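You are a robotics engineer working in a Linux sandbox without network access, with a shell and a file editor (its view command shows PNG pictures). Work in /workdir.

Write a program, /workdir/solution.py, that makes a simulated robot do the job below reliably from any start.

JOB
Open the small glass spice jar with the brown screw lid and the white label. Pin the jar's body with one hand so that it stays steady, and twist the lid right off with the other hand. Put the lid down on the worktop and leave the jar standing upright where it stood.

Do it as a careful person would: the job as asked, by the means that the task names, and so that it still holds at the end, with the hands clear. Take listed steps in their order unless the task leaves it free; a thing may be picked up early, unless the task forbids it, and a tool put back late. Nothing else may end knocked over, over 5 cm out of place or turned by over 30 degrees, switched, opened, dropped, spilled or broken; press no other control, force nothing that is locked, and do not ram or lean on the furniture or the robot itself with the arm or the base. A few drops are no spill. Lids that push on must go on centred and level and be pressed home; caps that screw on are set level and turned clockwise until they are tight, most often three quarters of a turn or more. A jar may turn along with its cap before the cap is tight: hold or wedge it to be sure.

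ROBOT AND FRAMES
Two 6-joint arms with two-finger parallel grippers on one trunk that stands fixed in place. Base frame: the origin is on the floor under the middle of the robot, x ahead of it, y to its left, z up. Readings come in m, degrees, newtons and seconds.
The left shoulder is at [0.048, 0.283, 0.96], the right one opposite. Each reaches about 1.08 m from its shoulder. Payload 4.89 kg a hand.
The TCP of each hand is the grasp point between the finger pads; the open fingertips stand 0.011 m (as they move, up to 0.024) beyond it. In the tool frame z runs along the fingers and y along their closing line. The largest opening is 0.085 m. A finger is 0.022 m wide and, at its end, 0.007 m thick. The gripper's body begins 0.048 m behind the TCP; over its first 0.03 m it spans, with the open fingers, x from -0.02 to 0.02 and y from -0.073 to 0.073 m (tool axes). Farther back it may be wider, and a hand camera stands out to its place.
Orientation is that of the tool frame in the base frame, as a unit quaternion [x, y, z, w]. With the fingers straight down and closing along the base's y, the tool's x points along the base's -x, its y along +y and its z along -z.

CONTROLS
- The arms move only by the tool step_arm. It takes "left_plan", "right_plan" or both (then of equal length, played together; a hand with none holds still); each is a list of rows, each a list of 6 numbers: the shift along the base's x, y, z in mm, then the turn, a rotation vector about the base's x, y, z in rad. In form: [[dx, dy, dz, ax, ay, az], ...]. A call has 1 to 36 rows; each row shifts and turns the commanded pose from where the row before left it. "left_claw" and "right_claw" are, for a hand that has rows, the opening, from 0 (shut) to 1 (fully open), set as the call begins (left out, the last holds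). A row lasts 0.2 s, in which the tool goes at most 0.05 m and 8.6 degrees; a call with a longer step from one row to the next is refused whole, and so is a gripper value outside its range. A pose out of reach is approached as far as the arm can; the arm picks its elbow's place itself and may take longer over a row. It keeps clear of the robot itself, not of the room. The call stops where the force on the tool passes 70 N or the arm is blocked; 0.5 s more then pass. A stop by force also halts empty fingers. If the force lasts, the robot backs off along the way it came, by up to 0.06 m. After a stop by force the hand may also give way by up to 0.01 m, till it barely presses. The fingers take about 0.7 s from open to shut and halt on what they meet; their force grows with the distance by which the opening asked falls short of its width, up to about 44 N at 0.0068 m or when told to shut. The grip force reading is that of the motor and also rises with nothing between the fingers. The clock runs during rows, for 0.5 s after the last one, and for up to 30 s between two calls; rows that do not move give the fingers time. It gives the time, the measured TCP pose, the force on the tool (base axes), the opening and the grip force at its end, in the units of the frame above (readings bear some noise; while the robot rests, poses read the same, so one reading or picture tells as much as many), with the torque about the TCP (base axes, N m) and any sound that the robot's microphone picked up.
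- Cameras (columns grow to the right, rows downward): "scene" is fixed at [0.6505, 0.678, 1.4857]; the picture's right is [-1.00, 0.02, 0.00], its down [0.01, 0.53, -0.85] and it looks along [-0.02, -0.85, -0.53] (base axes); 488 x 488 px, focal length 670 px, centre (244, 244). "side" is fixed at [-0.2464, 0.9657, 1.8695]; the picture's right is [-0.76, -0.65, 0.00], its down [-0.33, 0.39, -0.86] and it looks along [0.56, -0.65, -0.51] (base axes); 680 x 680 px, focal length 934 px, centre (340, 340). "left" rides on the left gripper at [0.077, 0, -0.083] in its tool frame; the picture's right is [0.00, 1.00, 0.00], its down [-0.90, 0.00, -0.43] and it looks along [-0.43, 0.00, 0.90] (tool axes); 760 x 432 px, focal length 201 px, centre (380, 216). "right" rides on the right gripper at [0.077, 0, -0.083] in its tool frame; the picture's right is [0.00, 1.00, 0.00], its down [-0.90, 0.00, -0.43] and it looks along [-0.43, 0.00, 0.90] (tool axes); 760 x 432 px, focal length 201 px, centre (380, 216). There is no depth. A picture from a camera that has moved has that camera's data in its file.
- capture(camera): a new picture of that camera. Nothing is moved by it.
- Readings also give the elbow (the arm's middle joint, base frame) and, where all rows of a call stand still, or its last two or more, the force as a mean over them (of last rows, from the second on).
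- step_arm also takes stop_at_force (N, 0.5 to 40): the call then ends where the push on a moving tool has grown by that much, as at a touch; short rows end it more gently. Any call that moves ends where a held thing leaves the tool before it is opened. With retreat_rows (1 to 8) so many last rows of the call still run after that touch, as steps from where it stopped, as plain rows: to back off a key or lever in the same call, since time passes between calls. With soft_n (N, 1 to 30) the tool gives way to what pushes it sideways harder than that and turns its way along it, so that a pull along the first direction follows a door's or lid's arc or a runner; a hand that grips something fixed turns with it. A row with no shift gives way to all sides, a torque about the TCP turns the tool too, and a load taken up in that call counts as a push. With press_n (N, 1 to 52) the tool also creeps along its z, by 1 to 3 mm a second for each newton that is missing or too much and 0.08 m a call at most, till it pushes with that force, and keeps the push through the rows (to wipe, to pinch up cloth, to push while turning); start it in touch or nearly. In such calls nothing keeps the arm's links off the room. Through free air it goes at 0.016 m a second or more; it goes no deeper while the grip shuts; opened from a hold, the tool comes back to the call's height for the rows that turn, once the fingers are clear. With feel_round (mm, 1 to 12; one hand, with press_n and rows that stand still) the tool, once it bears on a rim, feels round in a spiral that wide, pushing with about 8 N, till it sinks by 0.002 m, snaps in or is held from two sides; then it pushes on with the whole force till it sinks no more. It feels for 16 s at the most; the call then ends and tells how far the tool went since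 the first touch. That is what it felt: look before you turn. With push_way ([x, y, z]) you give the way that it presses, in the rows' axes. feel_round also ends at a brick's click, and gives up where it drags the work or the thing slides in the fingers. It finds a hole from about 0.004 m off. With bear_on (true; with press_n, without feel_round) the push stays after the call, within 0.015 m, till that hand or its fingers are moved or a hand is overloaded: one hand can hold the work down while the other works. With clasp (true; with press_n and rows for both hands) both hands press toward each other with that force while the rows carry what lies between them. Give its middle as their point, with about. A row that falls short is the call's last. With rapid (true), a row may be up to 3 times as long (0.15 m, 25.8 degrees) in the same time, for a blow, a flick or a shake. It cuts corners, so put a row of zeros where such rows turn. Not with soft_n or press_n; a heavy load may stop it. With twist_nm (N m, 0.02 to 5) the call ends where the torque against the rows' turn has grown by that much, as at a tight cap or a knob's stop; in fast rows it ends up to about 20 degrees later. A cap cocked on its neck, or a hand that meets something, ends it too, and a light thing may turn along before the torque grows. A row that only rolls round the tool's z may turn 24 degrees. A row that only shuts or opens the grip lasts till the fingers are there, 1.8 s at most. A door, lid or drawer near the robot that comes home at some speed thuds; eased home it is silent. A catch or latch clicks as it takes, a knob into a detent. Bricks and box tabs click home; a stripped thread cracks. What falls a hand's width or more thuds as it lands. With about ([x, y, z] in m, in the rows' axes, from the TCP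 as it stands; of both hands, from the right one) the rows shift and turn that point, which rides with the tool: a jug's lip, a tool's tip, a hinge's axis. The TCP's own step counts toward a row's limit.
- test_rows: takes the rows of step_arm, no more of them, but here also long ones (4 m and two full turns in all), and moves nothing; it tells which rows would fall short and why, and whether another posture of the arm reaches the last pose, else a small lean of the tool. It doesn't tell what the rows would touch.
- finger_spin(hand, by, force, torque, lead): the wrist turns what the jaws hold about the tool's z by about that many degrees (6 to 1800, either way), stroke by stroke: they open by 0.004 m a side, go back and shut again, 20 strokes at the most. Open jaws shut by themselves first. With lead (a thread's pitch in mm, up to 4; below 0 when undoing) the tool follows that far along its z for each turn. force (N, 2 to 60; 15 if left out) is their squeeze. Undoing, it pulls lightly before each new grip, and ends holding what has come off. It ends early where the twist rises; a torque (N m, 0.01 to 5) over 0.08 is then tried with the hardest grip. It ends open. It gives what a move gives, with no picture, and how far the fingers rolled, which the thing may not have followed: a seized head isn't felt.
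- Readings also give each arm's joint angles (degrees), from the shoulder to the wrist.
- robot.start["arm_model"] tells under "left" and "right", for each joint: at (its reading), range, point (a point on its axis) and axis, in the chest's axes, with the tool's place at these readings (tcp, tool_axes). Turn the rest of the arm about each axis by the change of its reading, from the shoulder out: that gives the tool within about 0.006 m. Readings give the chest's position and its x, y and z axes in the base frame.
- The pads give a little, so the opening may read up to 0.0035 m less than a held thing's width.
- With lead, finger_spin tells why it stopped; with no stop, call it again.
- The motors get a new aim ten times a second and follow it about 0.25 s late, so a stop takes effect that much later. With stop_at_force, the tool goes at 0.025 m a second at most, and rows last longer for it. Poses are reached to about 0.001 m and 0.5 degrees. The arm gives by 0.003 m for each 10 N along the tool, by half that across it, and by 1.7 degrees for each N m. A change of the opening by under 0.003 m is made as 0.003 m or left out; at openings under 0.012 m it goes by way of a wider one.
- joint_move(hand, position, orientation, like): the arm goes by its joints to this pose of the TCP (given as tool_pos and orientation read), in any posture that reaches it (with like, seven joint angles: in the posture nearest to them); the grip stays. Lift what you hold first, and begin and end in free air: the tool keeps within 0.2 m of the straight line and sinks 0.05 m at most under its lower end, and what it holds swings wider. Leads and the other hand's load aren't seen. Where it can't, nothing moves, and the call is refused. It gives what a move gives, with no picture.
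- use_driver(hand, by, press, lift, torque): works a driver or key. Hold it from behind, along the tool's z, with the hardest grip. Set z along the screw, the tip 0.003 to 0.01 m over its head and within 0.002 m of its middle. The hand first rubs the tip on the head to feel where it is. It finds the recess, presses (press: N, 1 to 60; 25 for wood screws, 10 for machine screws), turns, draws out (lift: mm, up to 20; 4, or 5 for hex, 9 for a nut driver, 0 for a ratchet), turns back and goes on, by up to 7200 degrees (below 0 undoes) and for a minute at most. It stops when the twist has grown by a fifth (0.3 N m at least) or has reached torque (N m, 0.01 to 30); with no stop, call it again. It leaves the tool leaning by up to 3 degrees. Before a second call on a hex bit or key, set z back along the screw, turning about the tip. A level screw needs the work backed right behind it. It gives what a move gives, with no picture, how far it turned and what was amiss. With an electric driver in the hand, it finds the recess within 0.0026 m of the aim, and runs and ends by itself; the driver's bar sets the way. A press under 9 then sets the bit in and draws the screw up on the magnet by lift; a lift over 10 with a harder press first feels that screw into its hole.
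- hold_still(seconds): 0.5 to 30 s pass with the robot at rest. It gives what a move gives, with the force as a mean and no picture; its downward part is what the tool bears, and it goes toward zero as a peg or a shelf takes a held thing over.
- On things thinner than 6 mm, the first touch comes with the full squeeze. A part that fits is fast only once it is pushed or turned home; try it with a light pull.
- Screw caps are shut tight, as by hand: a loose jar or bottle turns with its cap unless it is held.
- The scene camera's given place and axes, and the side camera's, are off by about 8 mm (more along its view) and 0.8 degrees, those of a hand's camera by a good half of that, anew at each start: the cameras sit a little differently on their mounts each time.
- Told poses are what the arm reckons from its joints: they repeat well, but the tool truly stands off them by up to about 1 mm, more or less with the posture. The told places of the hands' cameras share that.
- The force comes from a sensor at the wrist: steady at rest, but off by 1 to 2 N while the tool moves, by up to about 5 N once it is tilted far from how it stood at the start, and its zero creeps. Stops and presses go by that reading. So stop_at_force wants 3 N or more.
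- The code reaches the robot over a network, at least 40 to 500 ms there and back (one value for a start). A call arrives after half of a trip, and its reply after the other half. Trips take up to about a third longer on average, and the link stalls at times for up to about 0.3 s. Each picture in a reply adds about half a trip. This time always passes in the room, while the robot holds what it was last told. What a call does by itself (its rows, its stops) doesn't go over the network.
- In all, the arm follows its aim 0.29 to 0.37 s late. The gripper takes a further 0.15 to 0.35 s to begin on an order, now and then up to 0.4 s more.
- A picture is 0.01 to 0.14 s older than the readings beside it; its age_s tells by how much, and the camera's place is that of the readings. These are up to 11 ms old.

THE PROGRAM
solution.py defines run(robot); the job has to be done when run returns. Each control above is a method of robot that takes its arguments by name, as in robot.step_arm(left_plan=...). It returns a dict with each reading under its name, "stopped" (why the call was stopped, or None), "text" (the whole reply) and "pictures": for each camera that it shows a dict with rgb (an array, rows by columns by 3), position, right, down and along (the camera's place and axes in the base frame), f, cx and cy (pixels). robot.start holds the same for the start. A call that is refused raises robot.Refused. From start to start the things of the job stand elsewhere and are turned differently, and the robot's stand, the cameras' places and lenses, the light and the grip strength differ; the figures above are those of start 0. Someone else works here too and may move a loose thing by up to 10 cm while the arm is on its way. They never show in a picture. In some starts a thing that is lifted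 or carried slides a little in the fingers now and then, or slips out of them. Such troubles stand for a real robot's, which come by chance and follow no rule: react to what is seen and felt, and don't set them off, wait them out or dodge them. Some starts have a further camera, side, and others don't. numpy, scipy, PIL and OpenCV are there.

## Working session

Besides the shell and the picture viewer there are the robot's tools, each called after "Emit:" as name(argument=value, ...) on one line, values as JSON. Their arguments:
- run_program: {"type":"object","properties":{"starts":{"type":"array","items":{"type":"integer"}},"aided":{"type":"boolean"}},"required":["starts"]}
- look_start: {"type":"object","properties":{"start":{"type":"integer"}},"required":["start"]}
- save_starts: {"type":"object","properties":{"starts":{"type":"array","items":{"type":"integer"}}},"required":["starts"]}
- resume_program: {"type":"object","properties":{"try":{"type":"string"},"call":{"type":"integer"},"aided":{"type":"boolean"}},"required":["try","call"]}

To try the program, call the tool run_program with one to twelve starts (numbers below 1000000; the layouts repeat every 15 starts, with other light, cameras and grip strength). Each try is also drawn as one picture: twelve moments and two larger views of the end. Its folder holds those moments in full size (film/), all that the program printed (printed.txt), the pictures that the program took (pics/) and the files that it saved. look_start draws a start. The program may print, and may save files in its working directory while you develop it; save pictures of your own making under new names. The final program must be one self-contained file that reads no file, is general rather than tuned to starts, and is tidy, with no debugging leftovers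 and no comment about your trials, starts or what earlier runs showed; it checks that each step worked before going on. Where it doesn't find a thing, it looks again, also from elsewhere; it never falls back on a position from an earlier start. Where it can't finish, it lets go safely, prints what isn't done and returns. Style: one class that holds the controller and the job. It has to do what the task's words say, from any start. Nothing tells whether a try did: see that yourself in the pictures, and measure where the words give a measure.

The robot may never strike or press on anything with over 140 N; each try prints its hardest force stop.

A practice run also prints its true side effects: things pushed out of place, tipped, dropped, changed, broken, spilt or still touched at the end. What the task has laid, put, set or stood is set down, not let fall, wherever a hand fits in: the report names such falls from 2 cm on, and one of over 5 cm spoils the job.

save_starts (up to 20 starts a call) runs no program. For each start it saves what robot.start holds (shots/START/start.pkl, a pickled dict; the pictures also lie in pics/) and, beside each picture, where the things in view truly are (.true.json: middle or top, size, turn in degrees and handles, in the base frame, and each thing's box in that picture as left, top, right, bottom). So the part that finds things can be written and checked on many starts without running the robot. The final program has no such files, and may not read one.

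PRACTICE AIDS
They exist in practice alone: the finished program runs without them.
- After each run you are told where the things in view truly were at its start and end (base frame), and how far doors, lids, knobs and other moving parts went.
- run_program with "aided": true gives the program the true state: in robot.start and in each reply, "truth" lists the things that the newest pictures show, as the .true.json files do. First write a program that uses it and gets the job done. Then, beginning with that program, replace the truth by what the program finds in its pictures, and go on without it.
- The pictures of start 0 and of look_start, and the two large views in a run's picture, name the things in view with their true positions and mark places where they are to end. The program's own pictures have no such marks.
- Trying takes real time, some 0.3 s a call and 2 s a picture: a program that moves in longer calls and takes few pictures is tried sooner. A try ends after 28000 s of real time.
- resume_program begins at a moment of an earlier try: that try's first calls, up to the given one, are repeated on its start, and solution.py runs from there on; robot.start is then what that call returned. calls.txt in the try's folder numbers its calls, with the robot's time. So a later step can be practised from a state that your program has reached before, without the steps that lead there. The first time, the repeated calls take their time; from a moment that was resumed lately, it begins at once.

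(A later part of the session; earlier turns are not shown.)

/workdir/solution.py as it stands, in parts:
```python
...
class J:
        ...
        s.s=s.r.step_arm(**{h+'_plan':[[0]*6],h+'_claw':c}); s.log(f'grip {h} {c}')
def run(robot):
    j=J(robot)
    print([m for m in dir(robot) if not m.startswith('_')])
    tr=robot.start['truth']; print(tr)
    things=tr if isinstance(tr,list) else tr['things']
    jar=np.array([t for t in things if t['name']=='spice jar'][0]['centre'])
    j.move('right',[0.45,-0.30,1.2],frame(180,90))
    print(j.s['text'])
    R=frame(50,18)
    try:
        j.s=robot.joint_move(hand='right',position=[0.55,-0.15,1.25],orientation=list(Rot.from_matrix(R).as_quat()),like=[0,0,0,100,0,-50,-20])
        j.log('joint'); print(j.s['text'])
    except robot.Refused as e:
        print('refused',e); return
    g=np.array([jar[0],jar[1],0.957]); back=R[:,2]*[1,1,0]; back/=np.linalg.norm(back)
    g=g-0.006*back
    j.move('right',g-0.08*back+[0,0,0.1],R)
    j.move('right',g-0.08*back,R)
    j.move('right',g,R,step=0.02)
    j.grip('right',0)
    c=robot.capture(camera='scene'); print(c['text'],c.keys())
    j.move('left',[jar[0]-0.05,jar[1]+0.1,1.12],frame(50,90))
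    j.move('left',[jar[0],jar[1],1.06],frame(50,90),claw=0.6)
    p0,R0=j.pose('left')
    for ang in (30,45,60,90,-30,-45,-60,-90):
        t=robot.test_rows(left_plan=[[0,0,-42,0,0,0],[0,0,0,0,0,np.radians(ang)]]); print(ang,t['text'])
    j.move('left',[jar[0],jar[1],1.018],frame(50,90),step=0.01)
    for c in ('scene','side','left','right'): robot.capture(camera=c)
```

View /workdir/dev/v.jpg

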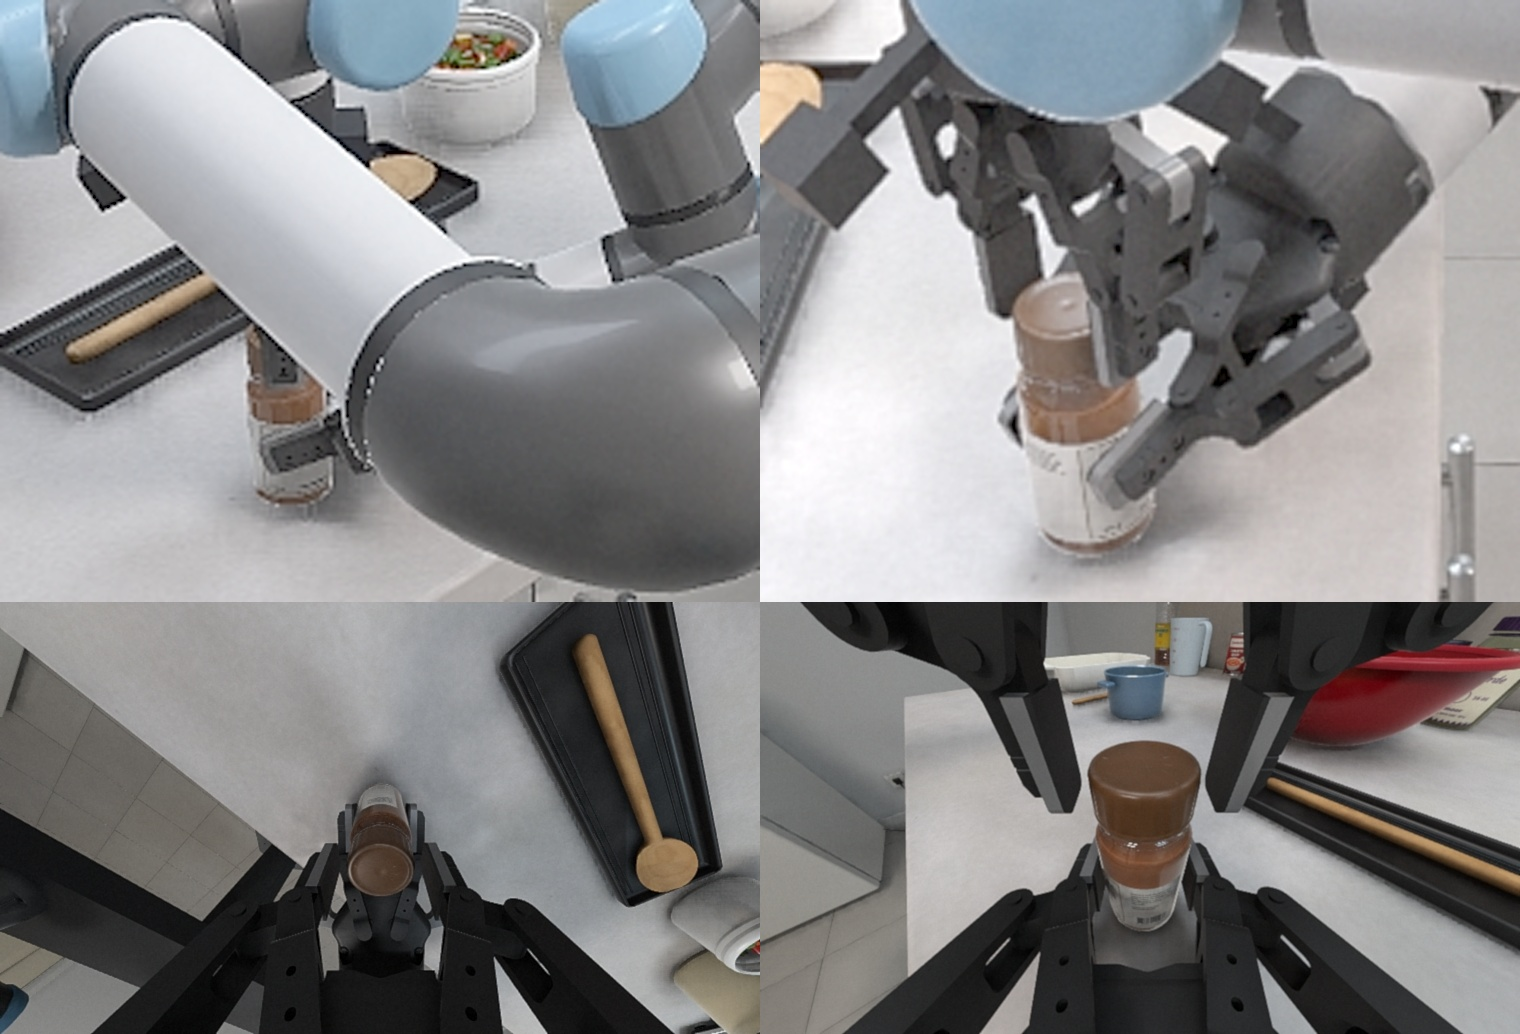

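```bash
cd /workdir; tail -8 runs/002_start0/calls.txt; cp solution.py dev/explore1.py; python3 - <<'E'
s=open('solution.py').read()
s=s[:s.index('def run(robot)')]+'''
def run(robot):
    j=J(robot)
    def log(tag):
        d=j.s
        tr={t['name']:(t['centre'],t['yaw'],t['tilt']) for t in d.get('truth',[]) if t['name'] in('lid','spice jar')}
        print(tag,d['clock'],d['stopped'],d['left_tool_pos'],'F',d['left_ft_force'],'T',d['left_torque'],'w',d['left_gripper_width'],'J6',d['left_joint angles'][-1],'| R',d['right_ft_force'],d['right_torque'],tr, [l for l in d['text'].split('\\n') if 'sound' in l or 'heard' in l])
    def rows(r,claw=None,**k):
        a={} if claw is None else {'left_claw':claw}
        j.s=robot.step_arm(left_plan=r,**a,**k)
    Z=[0]*6
    rows([[0,0,0,0,0,np.radians(-15)]]*2+[Z]*2); log('back')
    for k in range(14):
        rows([Z],0); log('shut')
        if k==0:
            for i in range(6):
                rows([[0,0,0,0,0,np.radians(10)]]); log('  turn')
        else:
            rows([[0,0,0.1,0,0,np.radians(15)]]*4+[Z]*2); log('  turn')
        rows([[0,0,2,0,0,0]]+[Z]*3); log('  pull')
        if j.s['left_ft_force'][2]>-1.5 and k>1:
            rows([[0,0,5,0,0,0]]*2+[Z]*3,stop_at_force=8); log('  pull more')
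            for c in ('scene','left','right'): robot.capture(camera=c)
            return
        rows([[0,0,-2,0,0,0]]+[Z]*1); log('  unpull')
        rows([Z],0.6); log('open')
        rows([[0,0,0,0,0,np.radians(-20)]]*3+[Z]*2); log('back')
'''
open('solution.py','w').write(s)
E
```

```text
15 21.0 s test_rows
16 21.2 s test_rows
17 21.4 s test_rows
18 23.2 s step_arm
19 23.3 s capture
20 23.6 s capture
21 23.9 s capture
22 24.2 s capture
```

Emit:
resume_program(try="runs/002_start0", call=18, aided=true)

```text
start 0: the program ran to its end; ended at 78 s after 37 calls; force stops 0; side effects: spice jar is still touched; spice jar/cap is still touched; picture: runs/003_start0/film.png
truly, at the start (base frame, m): spice jar middle [0.798, 0.097, 0.96], turned -123.0 degrees; lid middle [0.798, 0.097, 1.004], turned -123.0 degrees
truly, at the end (base frame, m): spice jar middle [0.798, 0.097, 0.96], turned -123.0 degrees; lid middle [0.797, 0.097, 1.019], turned 177.0 degrees; spoon rest middle [0.987, -0.035, 0.917], turned -89.0 degrees; wooden spoon middle [0.987, -0.045, 0.922], turned -89.0 degrees; cheese bowl middle [1.05, 0.41, 0.946], turned -90.0 degrees; mixing bowl middle [1.211, 0.13, 0.966], turned -90.0 degrees; ramekin middle [1.03, -0.275, 0.939], turned -90.0 degrees
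-0.1, -1.1, 0.1] [0.0, -0.03, 0.12] {'spice jar': ([0.798, 0.097, 0.96], -123.0, 0), 'lid': ([0.798, 0.097, 1.007], 57.0, 0)} []
shut 61.7 None [0.7983, 0.0973, 1.0192] F [0.2, -0.5, 0.3] T [0.0, -0.02, 0.01] w 0.0393 J6 -145.7 | R [-0.6, -0.7, 0.2] [-0.01, -0.03, 0.1] {'spice jar': ([0.798, 0.097, 0.96], -123.0, 0), 'lid': ([0.798, 0.097, 1.007], 57.0, 0)} []
  turn 63.8 None [0.7981, 0.0971, 1.0198] F [-0.2, 0.3, 0.7] T [-0.06, -0.02, -0.04] w 0.0393 J6 -85.8 | R [-0.1, -0.5, 0.2] [0.0, -0.04, 0.11] {'spice jar': ([0.798, 0.097, 0.96], -123.0, 0), 'lid': ([0.798, 0.097, 1.007], 117.0, 0)} []
  pull 65.4 None [0.7982, 0.0971, 1.0203] F [0.0, 0.1, -4.5] T [-0.06, -0.02, -0.04] w 0.0393 J6 -85.8 | R [-0.2, -0.7, 3.1] [0.02, -0.03, 0.12] {'spice jar': ([0.798, 0.097, 0.96], -123.0, 0), 'lid': ([0.798, 0.097, 1.008], 117.0, 0)} []
  unpull 66.6 None [0.7981, 0.0971, 1.0198] F [-0.5, 0.5, 0.9] T [-0.11, -0.02, -0.02] w 0.0393 J6 -85.8 | R [0.2, -1.2, 2.6] [-0.04, -0.01, 0.14] {'spice jar': ([0.798, 0.097, 0.96], -123.0, 0), 'lid': ([0.798, 0.097, 1.007], 117.0, 0)} []
open 68.1 None [0.7983, 0.097, 1.0199] F [-0.2, 0.1, -0.1] T [-0.05, -0.05, -0.01] w 0.0507 J6 -85.9 | R [0.2, -0.8, 2.8] [-0.02, 0.0, 0.12] {'spice jar': ([0.798, 0.097, 0.96], -123.0, 0), 'lid': ([0.798, 0.097, 1.007], 117.0, 0)} []
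back 69.9 None [0.7981, 0.097, 1.0194] F [0.1, 0.0, 0.2] T [-0.02, 0.0, -0.02] w 0.0507 J6 -145.8 | R [-0.1, -1.0, 2.3] [-0.02, -0.06, 0.11] {'spice jar': ([0.798, 0.097, 0.96], -123.0, 0), 'lid': ([0.798, 0.097, 1.007], 117.0, 0)} []
shut 72.0 None [0.7981, 0.097, 1.0196] F [-0.1, 0.3, 0.2] T [-0.05, -0.03, -0.02] w 0.0387 J6 -145.7 | R [-0.7, -1.3, 2.7] [-0.02, -0.05, 0.1] {'spice jar': ([0.798, 0.097, 0.96], -123.0, 0), 'lid': ([0.798, 0.097, 1.007], 117.0, 0)} []
  turn 74.0 None [0.7979, 0.0971, 1.02] F [0.0, 0.4, -0.5] T [-0.09, -0.01, 0.0] w 0.0387 J6 -86.0 | R [0.2, -0.5, 2.7] [-0.02, -0.01, 0.11] {'spice jar': ([0.798, 0.097, 0.96], -123.0, 0), 'lid': ([0.798, 0.097, 1.008], 177.0, 0)} []
  pull 75.7 None [0.7979, 0.0971, 1.0219] F [0.4, 0.4, -0.5] T [-0.06, 0.05, 0.0] w 0.0387 J6 -86.0 | R [0.2, -0.6, 2.3] [-0.02, -0.04, 0.1] {'spice jar': ([0.798, 0.097, 0.96], -123.0, 0), 'lid': ([0.798, 0.097, 1.01], 177.0, 0)} []
  pull more 77.5 None [0.7978, 0.0973, 1.0316] F [-0.4, 0.4, -0.6] T [-0.07, -0.08, -0.02] w 0.0387 J6 -86.0 | R [0.4, -0.6, 2.6] [-0.04, 0.0, 0.13] {'spice jar': ([0.798, 0.097, 0.96], -123.0, 0), 'lid': ([0.797, 0.097, 1.019], 177.0, 0)} []
```

```bash
cd /workdir; cut -c1-260 runs/003_start0/printed.txt | sed -e "s/{'spice jar': //" | head -28; ls runs/003_start0/pics; python3 - <<'E'
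import cv2,numpy as np,glob
d='runs/003_start0/pics/'
cv2.imwrite('dev/v.jpg',np.hstack([cv2.imread(sorted(glob.glob(d+'*_left.png'))[-1]),cv2.imread(sorted(glob.glob(d+'*_right.png'))[-1])]))
E
```

```text
back 24.8 None [0.7984, 0.0973, 1.0185] F [-0.2, 0.2, -0.4] T [-0.04, -0.04, -0.01] w 0.0513 J6 -145.9 | R [-0.2, -0.7, -0.1] [0.02, -0.05, 0.09] ([0.798, 0.097, 0.96], -123.0, 0), 'lid': ([0.798, 0.097, 1.005], -123.0, 0)} []
shut 26.9 None [0.7984, 0.0973, 1.0187] F [0.1, -0.2, 0.3] T [-0.05, -0.01, 0.01] w 0.0393 J6 -145.9 | R [-0.5, -1.0, 0.1] [0.0, -0.04, 0.13] ([0.798, 0.097, 0.96], -123.0, 0), 'lid': ([0.798, 0.097, 1.004], -123.0, 0)} []
  turn 27.9 None [0.7982, 0.0971, 1.0189] F [0.0, 1.1, 0.0] T [-0.15, -0.02, -0.61] w 0.0393 J6 -136.8 | R [0.2, -1.1, 0.4] [0.09, 0.0, 0.72] ([0.798, 0.097, 0.96], -122.0, 0), 'lid': ([0.798, 0.097, 1.005], -114.0, 0)} []
  turn 29.0 None [0.7982, 0.0972, 1.019] F [0.3, 0.9, 2.7] T [-0.13, -0.03, -0.31] w 0.0393 J6 -126.3 | R [-0.3, -1.0, 0.1] [0.03, -0.03, 0.43] ([0.798, 0.097, 0.96], -122.0, 0), 'lid': ([0.798, 0.097, 1.005], -103.0, 0)} []
  turn 30.0 None [0.7983, 0.0972, 1.0191] F [0.1, 1.1, 2.6] T [-0.12, -0.05, -0.05] w 0.0393 J6 -115.7 | R [-0.3, -1.3, 0.4] [0.01, -0.01, 0.14] ([0.798, 0.097, 0.96], -123.0, 0), 'lid': ([0.798, 0.097, 1.005], -93.0, 0)} []
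  turn 31.2 None [0.7983, 0.0973, 1.0192] F [0.4, 0.2, 3.5] T [-0.07, -0.02, -0.04] w 0.0393 J6 -106.0 | R [0.4, -0.9, 0.2] [-0.01, -0.02, 0.15] ([0.798, 0.097, 0.96], -123.0, 0), 'lid': ([0.798, 0.097, 1.005], -83.0, 0)} []
  turn 32.2 None [0.7984, 0.0974, 1.0193] F [-0.3, 0.9, 3.1] T [-0.13, -0.08, -0.03] w 0.0393 J6 -95.9 | R [-0.1, -1.6, 0.2] [0.03, -0.01, 0.17] ([0.798, 0.097, 0.96], -123.0, 0), 'lid': ([0.798, 0.097, 1.005], -73.0, 0)} []
  turn 33.2 None [0.7984, 0.0975, 1.0194] F [0.5, 0.3, 3.9] T [-0.09, -0.01, -0.04] w 0.0393 J6 -85.9 | R [0.3, -0.6, 0.4] [-0.03, 0.02, 0.15] ([0.798, 0.097, 0.96], -123.0, 0), 'lid': ([0.798, 0.097, 1.005], -63.0, 0)} []
  pull 34.9 None [0.7984, 0.0974, 1.0196] F [0.4, 0.0, -1.1] T [-0.06, -0.01, -0.01] w 0.0393 J6 -85.9 | R [-0.2, -0.9, 0.8] [0.01, -0.02, 0.14] ([0.798, 0.097, 0.96], -123.0, 0), 'lid': ([0.798, 0.097, 1.005], -63.0, 0)} []
  unpull 36.1 None [0.7984, 0.0974, 1.0194] F [0.2, 0.4, 2.3] T [-0.08, 0.01, -0.01] w 0.0393 J6 -85.9 | R [0.6, -0.5, 0.2] [0.01, 0.0, 0.14] ([0.798, 0.097, 0.96], -123.0, 0), 'lid': ([0.798, 0.097, 1.005], -63.0, 0)} []
open 37.5 None [0.7981, 0.0972, 1.0185] F [-0.1, 0.1, 0.7] T [-0.02, -0.03, -0.02] w 0.0507 J6 -85.9 | R [-0.2, -1.0, 0.2] [-0.01, -0.01, 0.11] ([0.798, 0.097, 0.96], -123.0, 0), 'lid': ([0.798, 0.097, 1.005], -63.0, 0)} []
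back 39.4 None [0.7982, 0.0972, 1.0185] F [-0.2, 0.1, 0.0] T [-0.01, -0.05, 0.0] w 0.0507 J6 -145.9 | R [0.0, -1.1, 0.1] [0.01, -0.03, 0.14] ([0.798, 0.097, 0.96], -123.0, 0), 'lid': ([0.798, 0.097, 1.005], -63.0, 0)} []
shut 41.7 None [0.7983, 0.0971, 1.0186] F [0.2, -0.3, -0.1] T [0.0, -0.04, -0.02] w 0.0387 J6 -145.9 | R [-0.6, -0.5, 0.1] [0.01, -0.02, 0.12] ([0.798, 0.097, 0.96], -123.0, 0), 'lid': ([0.798, 0.097, 1.005], -63.0, 0)} []
  turn 43.7 None [0.7984, 0.0973, 1.0192] F [-0.3, 0.5, 0.2] T [-0.05, -0.02, -0.06] w 0.0387 J6 -85.8 | R [-0.3, -0.8, 0.2] [0.0, -0.02, 0.13] ([0.798, 0.097, 0.96], -123.0, 0), 'lid': ([0.798, 0.097, 1.006], -3.0, 0)} []
  pull 45.4 None [0.7984, 0.0973, 1.0195] F [0.0, 0.1, -2.7] T [-0.03, 0.0, -0.03] w 0.0387 J6 -85.8 | R [0.2, -0.8, 1.4] [0.02, -0.01, 0.14] ([0.798, 0.097, 0.96], -123.0, 0), 'lid': ([0.798, 0.097, 1.006], -3.0, 0)} []
  unpull 46.6 None [0.7983, 0.0973, 1.0192] F [-0.1, 0.3, 1.0] T [-0.05, 0.01, -0.03] w 0.0387 J6 -85.8 | R [-0.1, -1.2, 0.4] [0.0, -0.03, 0.13] ([0.798, 0.097, 0.96], -123.0, 0), 'lid': ([0.798, 0.097, 1.006], -3.0, 0)} []
open 48.0 None [0.7984, 0.0973, 1.0192] F [0.4, 0.2, 0.2] T [-0.04, 0.03, -0.03] w 0.0516 J6 -85.8 | R [-0.1, -0.8, 0.2] [-0.01, -0.02, 0.11] ([0.798, 0.097, 0.96], -123.0, 0), 'lid': ([0.798, 0.097, 1.006], -3.0, 0)} []
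back 49.8 None [0.7983, 0.0973, 1.0193] F [0.1, 0.1, -0.3] T [0.0, 0.01, 0.01] w 0.0516 J6 -145.8 | R [0.0, -1.0, 0.1] [-0.01, -0.02, 0.13] ([0.798, 0.097, 0.96], -123.0, 0), 'lid': ([0.798, 0.097, 1.006], -3.0, 0)} []
shut 52.1 None [0.7984, 0.0971, 1.0193] F [0.3, 0.0, 2.4] T [-0.01, 0.02, 0.0] w 0.0387 J6 -145.8 | R [-0.8, -1.1, 0.3] [-0.02, -0.03, 0.11] ([0.798, 0.097, 0.96], -123.0, 0), 'lid': ([0.798, 0.097, 1.006], -3.0, 0)} []
  turn 54.2 None [0.798, 0.0972, 1.0198] F [0.0, 0.0, 3.5] T [-0.02, 0.0, -0.05] w 0.0387 J6 -85.7 | R [0.3, -0.4, 0.2] [-0.03, -0.02, 0.17] ([0.798, 0.097, 0.96], -123.0, 0), 'lid': ([0.798, 0.097, 1.006], 58.0, 0)} []
  pull 55.8 None [0.7981, 0.0972, 1.02] F [0.1, 0.0, -1.7] T [-0.04, -0.04, 0.0] w 0.0387 J6 -85.9 | R [-0.3, -1.0, 1.0] [0.0, -0.03, 0.13] ([0.798, 0.097, 0.96], -123.0, 0), 'lid': ([0.798, 0.097, 1.007], 57.0, 0)} []
  unpull 57.0 None [0.7981, 0.0972, 1.0198] F [0.1, -0.1, 1.5] T [-0.02, -0.02, -0.01] w 0.0387 J6 -85.9 | R [-0.7, -1.4, 0.5] [0.01, -0.05, 0.1] ([0.798, 0.097, 0.96], -123.0, 0), 'lid': ([0.798, 0.097, 1.006], 57.0, 0)} []
open 58.5 None [0.7983, 0.0974, 1.019] F [0.1, -0.1, -0.2] T [-0.02, 0.0, -0.01] w 0.0516 J6 -85.9 | R [-0.3, -1.0, 0.2] [0.0, -0.02, 0.11] ([0.798, 0.097, 0.96], -123.0, 0), 'lid': ([0.798, 0.097, 1.007], 57.0, 0)} []
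back 60.3 None [0.7983, 0.0974, 1.019] F [0.1, -0.1, -0.3] T [0.0, -0.02, 0.02] w 0.0516 J6 -145.7 | R [-0.1, -1.1, 0.1] [0.0, -0.03, 0.12] ([0.798, 0.097, 0.96], -123.0, 0), 'lid': ([0.798, 0.097, 1.007], 57.0, 0)} []
shut 61.7 None [0.7983, 0.0973, 1.0192] F [0.2, -0.5, 0.3] T [0.0, -0.02, 0.01] w 0.0393 J6 -145.7 | R [-0.6, -0.7, 0.2] [-0.01, -0.03, 0.1] ([0.798, 0.097, 0.96], -123.0, 0), 'lid': ([0.798, 0.097, 1.007], 57.0, 0)} []
  turn 63.8 None [0.7981, 0.0971, 1.0198] F [-0.2, 0.3, 0.7] T [-0.06, -0.02, -0.04] w 0.0393 J6 -85.8 | R [-0.1, -0.5, 0.2] [0.0, -0.04, 0.11] ([0.798, 0.097, 0.96], -123.0, 0), 'lid': ([0.798, 0.097, 1.007], 117.0, 0)} []
  pull 65.4 None [0.7982, 0.0971, 1.0203] F [0.0, 0.1, -4.5] T [-0.06, -0.02, -0.04] w 0.0393 J6 -85.8 | R [-0.2, -0.7, 3.1] [0.02, -0.03, 0.12] ([0.798, 0.097, 0.96], -123.0, 0), 'lid': ([0.798, 0.097, 1.008], 117.0, 0)} []
  unpull 66.6 None [0.7981, 0.0971, 1.0198] F [-0.5, 0.5, 0.9] T [-0.11, -0.02, -0.02] w 0.0393 J6 -85.8 | R [0.2, -1.2, 2.6] [-0.04, -0.01, 0.14] ([0.798, 0.097, 0.96], -123.0, 0), 'lid': ([0.798, 0.097, 1.007], 117.0, 0)} []
067_scene.json
067_scene.png
068_left.json
068_left.png
069_right.json
069_right.png
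```

View /workdir/dev/v.jpg

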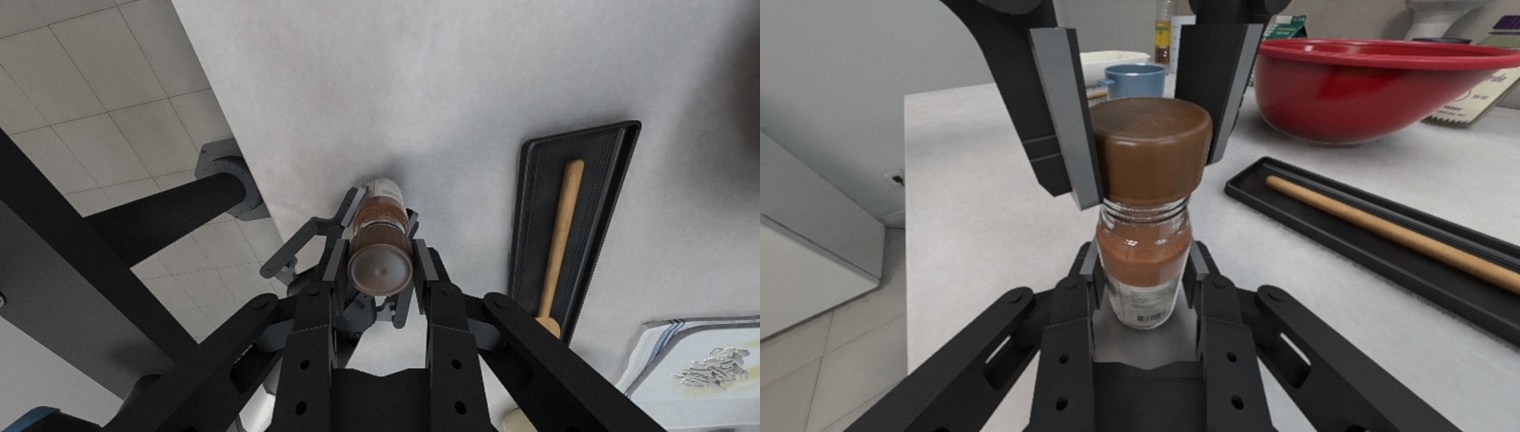

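```bash
cd /workdir; cat > solution.py <<'E'
import numpy as np, pickle
from scipy.spatial.transform import Rotation as Rot
UP=np.array([0,0,1.])
def frame(a,p):
    a,p=np.radians([a,p]); z=np.array([np.cos(a)*np.cos(p),np.sin(a)*np.cos(p),-np.sin(p)])
    x=np.array([np.cos(a)*np.sin(p),np.sin(a)*np.sin(p),np.cos(p)])
    return np.c_[x,np.cross(z,x),z]
Z=[0]*6
class J:
    def __init__(s,r): s.r=r; s.s=r.start; s.shots=[]
    def pose(s,h): return np.array(s.s[h+'_tool_pos']),Rot.from_quat(s.s[h+'_orientation']).as_matrix()
    def truth(s,name='spice jar'):
        return np.array([t for t in s.s['truth'] if t['name']==name][0]['centre'])
    def log(s,tag,h):
        d=s.s
        print(tag,h,'t',d['clock'],d['stopped'],d.get(h+'_tool_pos'),'F',d.get(h+'_ft_force'),'T',d.get(h+'_torque'),'w',d.get(h+'_gripper_width'),d.get(h+'_grip_force'),d.get(h+'_joint angles'),s.truth(),s.truth('lid'))
    def rows(s,h,r,claw=None,tag='rows',**k):
        a={h+'_plan':r}
        if claw is not None: a[h+'_claw']=claw
        s.s=s.r.step_arm(**a,**k); s.log(tag,h)
    def move(s,h,p,R=None,claw=None,step=0.04,**k):
        p0,R0=s.pose(h); R=R0 if R is None else R
        rv=Rot.from_matrix(R@R0.T).as_rotvec(); d=np.array(p)-p0
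        n=int(max(2,np.ceil(np.linalg.norm(d)/step),np.ceil(np.degrees(np.linalg.norm(rv))/8)))
        s.rows(h,[list(np.r_[d*1000/n,rv/n])]*n+[Z]*2,claw,f'move {np.round(p,4)}',**k)
    def shot(s,tag,c):
        r=s.r.capture(camera=c)
        s.shots.append(dict(tag=tag,cam=c,pic=r['pictures'][c],truth=r['truth'],pose=s.pose(c) if c in('left','right') else None))
        pickle.dump(s.shots,open('shots.pkl','wb'))
def run(robot):
    j=J(robot)
    jar=j.truth(); sg=1 if jar[1]>=0 else -1
    T,H=('left','right') if sg>0 else ('right','left')
    j.move(H,[0.42,-0.30*sg,1.2],frame(180,90))
    RH=frame(50*sg,18)
    j.s=robot.joint_move(hand=H,position=[0.48,-0.20*sg,1.2],orientation=list(Rot.from_matrix(RH).as_quat()),like=[0,0,0,100,0,-50,-20]); j.log('joint',H)
    for yaw,lean,dist in ((180,35,0.13),(180,10,0.05),(115,25,0.10),(50,35,0.08),(50,10,0.05)):
        top=j.truth()+[0,0,0.053]
        u=(top-[0.06,0.42*sg,0])*[1,1,0]; u/=np.linalg.norm(u)
        R=Rot.from_rotvec(np.cross(u,UP)*np.radians(lean)).as_matrix()@frame(yaw*sg,90)
        j.move(T,top-dist*R[:,2],R); j.shot('view',T)
    fw=RH[:,2]*[1,1,0]; fw/=np.linalg.norm(fw)
    jar=j.truth(); g=np.array([jar[0],jar[1],0.957])-0.006*fw
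    j.move(H,g-0.14*fw+[0,0,0.1],RH)
    j.move(H,g-0.14*fw,RH); j.shot('pre',T); j.shot('pre',H)
    jar=j.truth(); g=np.array([jar[0],jar[1],0.957])-0.006*fw
    j.move(H,g-0.05*fw,RH)
    jar=j.truth(); g=np.array([jar[0],jar[1],0.957])-0.006*fw
    j.move(H,g,RH,step=0.02); j.shot('in',T)
    j.rows(H,[Z],0)
    j.rows(H,[[0,0,-0.8,0,0,0],Z,Z]); j.shot('held',T); j.shot('held',H)
    jar=j.truth()
    j.move(T,[jar[0],jar[1],1.045],frame(50*sg-30,90))
    j.move(T,[jar[0],jar[1],1.0185],claw=0.62,step=0.01)
    for k in range(10):
        j.rows(T,[Z],0,'shut')
        j.rows(T,[[0,0,0.16,0,0,np.radians(15)]]*4+[Z]*2,tag='turn')
        z0=j.pose(T)[0][2]
        j.rows(T,[[0,0,2,0,0,0]]+[Z]*3,tag='pull')
        if j.pose(T)[0][2]-z0>0.0013: break
        j.rows(T,[[0,0,-2,0,0,0]],tag='unpull')
        j.rows(T,[Z],0.62,'open')
        j.rows(T,[[0,0,0,0,0,np.radians(-20)]]*3,tag='back')
    print('STROKES',k+1)
    j.rows(T,[[0,0,5,0,0,0]]*4+[Z],tag='lift',stop_at_force=8)
    p,R=j.pose(T)
    spot=np.array([jar[0],jar[1]+0.12*sg,p[2]])
    j.move(T,spot,frame(90*sg,90)); j.shot('off',H)
    j.move(T,[spot[0],spot[1],0.95])
    j.move(T,[spot[0],spot[1],0.928],step=0.002,stop_at_force=4)
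    j.rows(T,[Z],0.7,'release')
    j.move(T,[spot[0],spot[1],1.02]); j.shot('lid',T); j.shot('lid',H)
    j.rows(H,[[0,0,0.8,0,0,0],Z]); j.rows(H,[Z],1)
    j.move(H,g-0.12*fw); j.shot('end',H)
    j.move(H,g-0.14*fw+[0,0,0.15]); j.shot('end',H); j.shot('end','scene')
E
```

```text
(no output)
```

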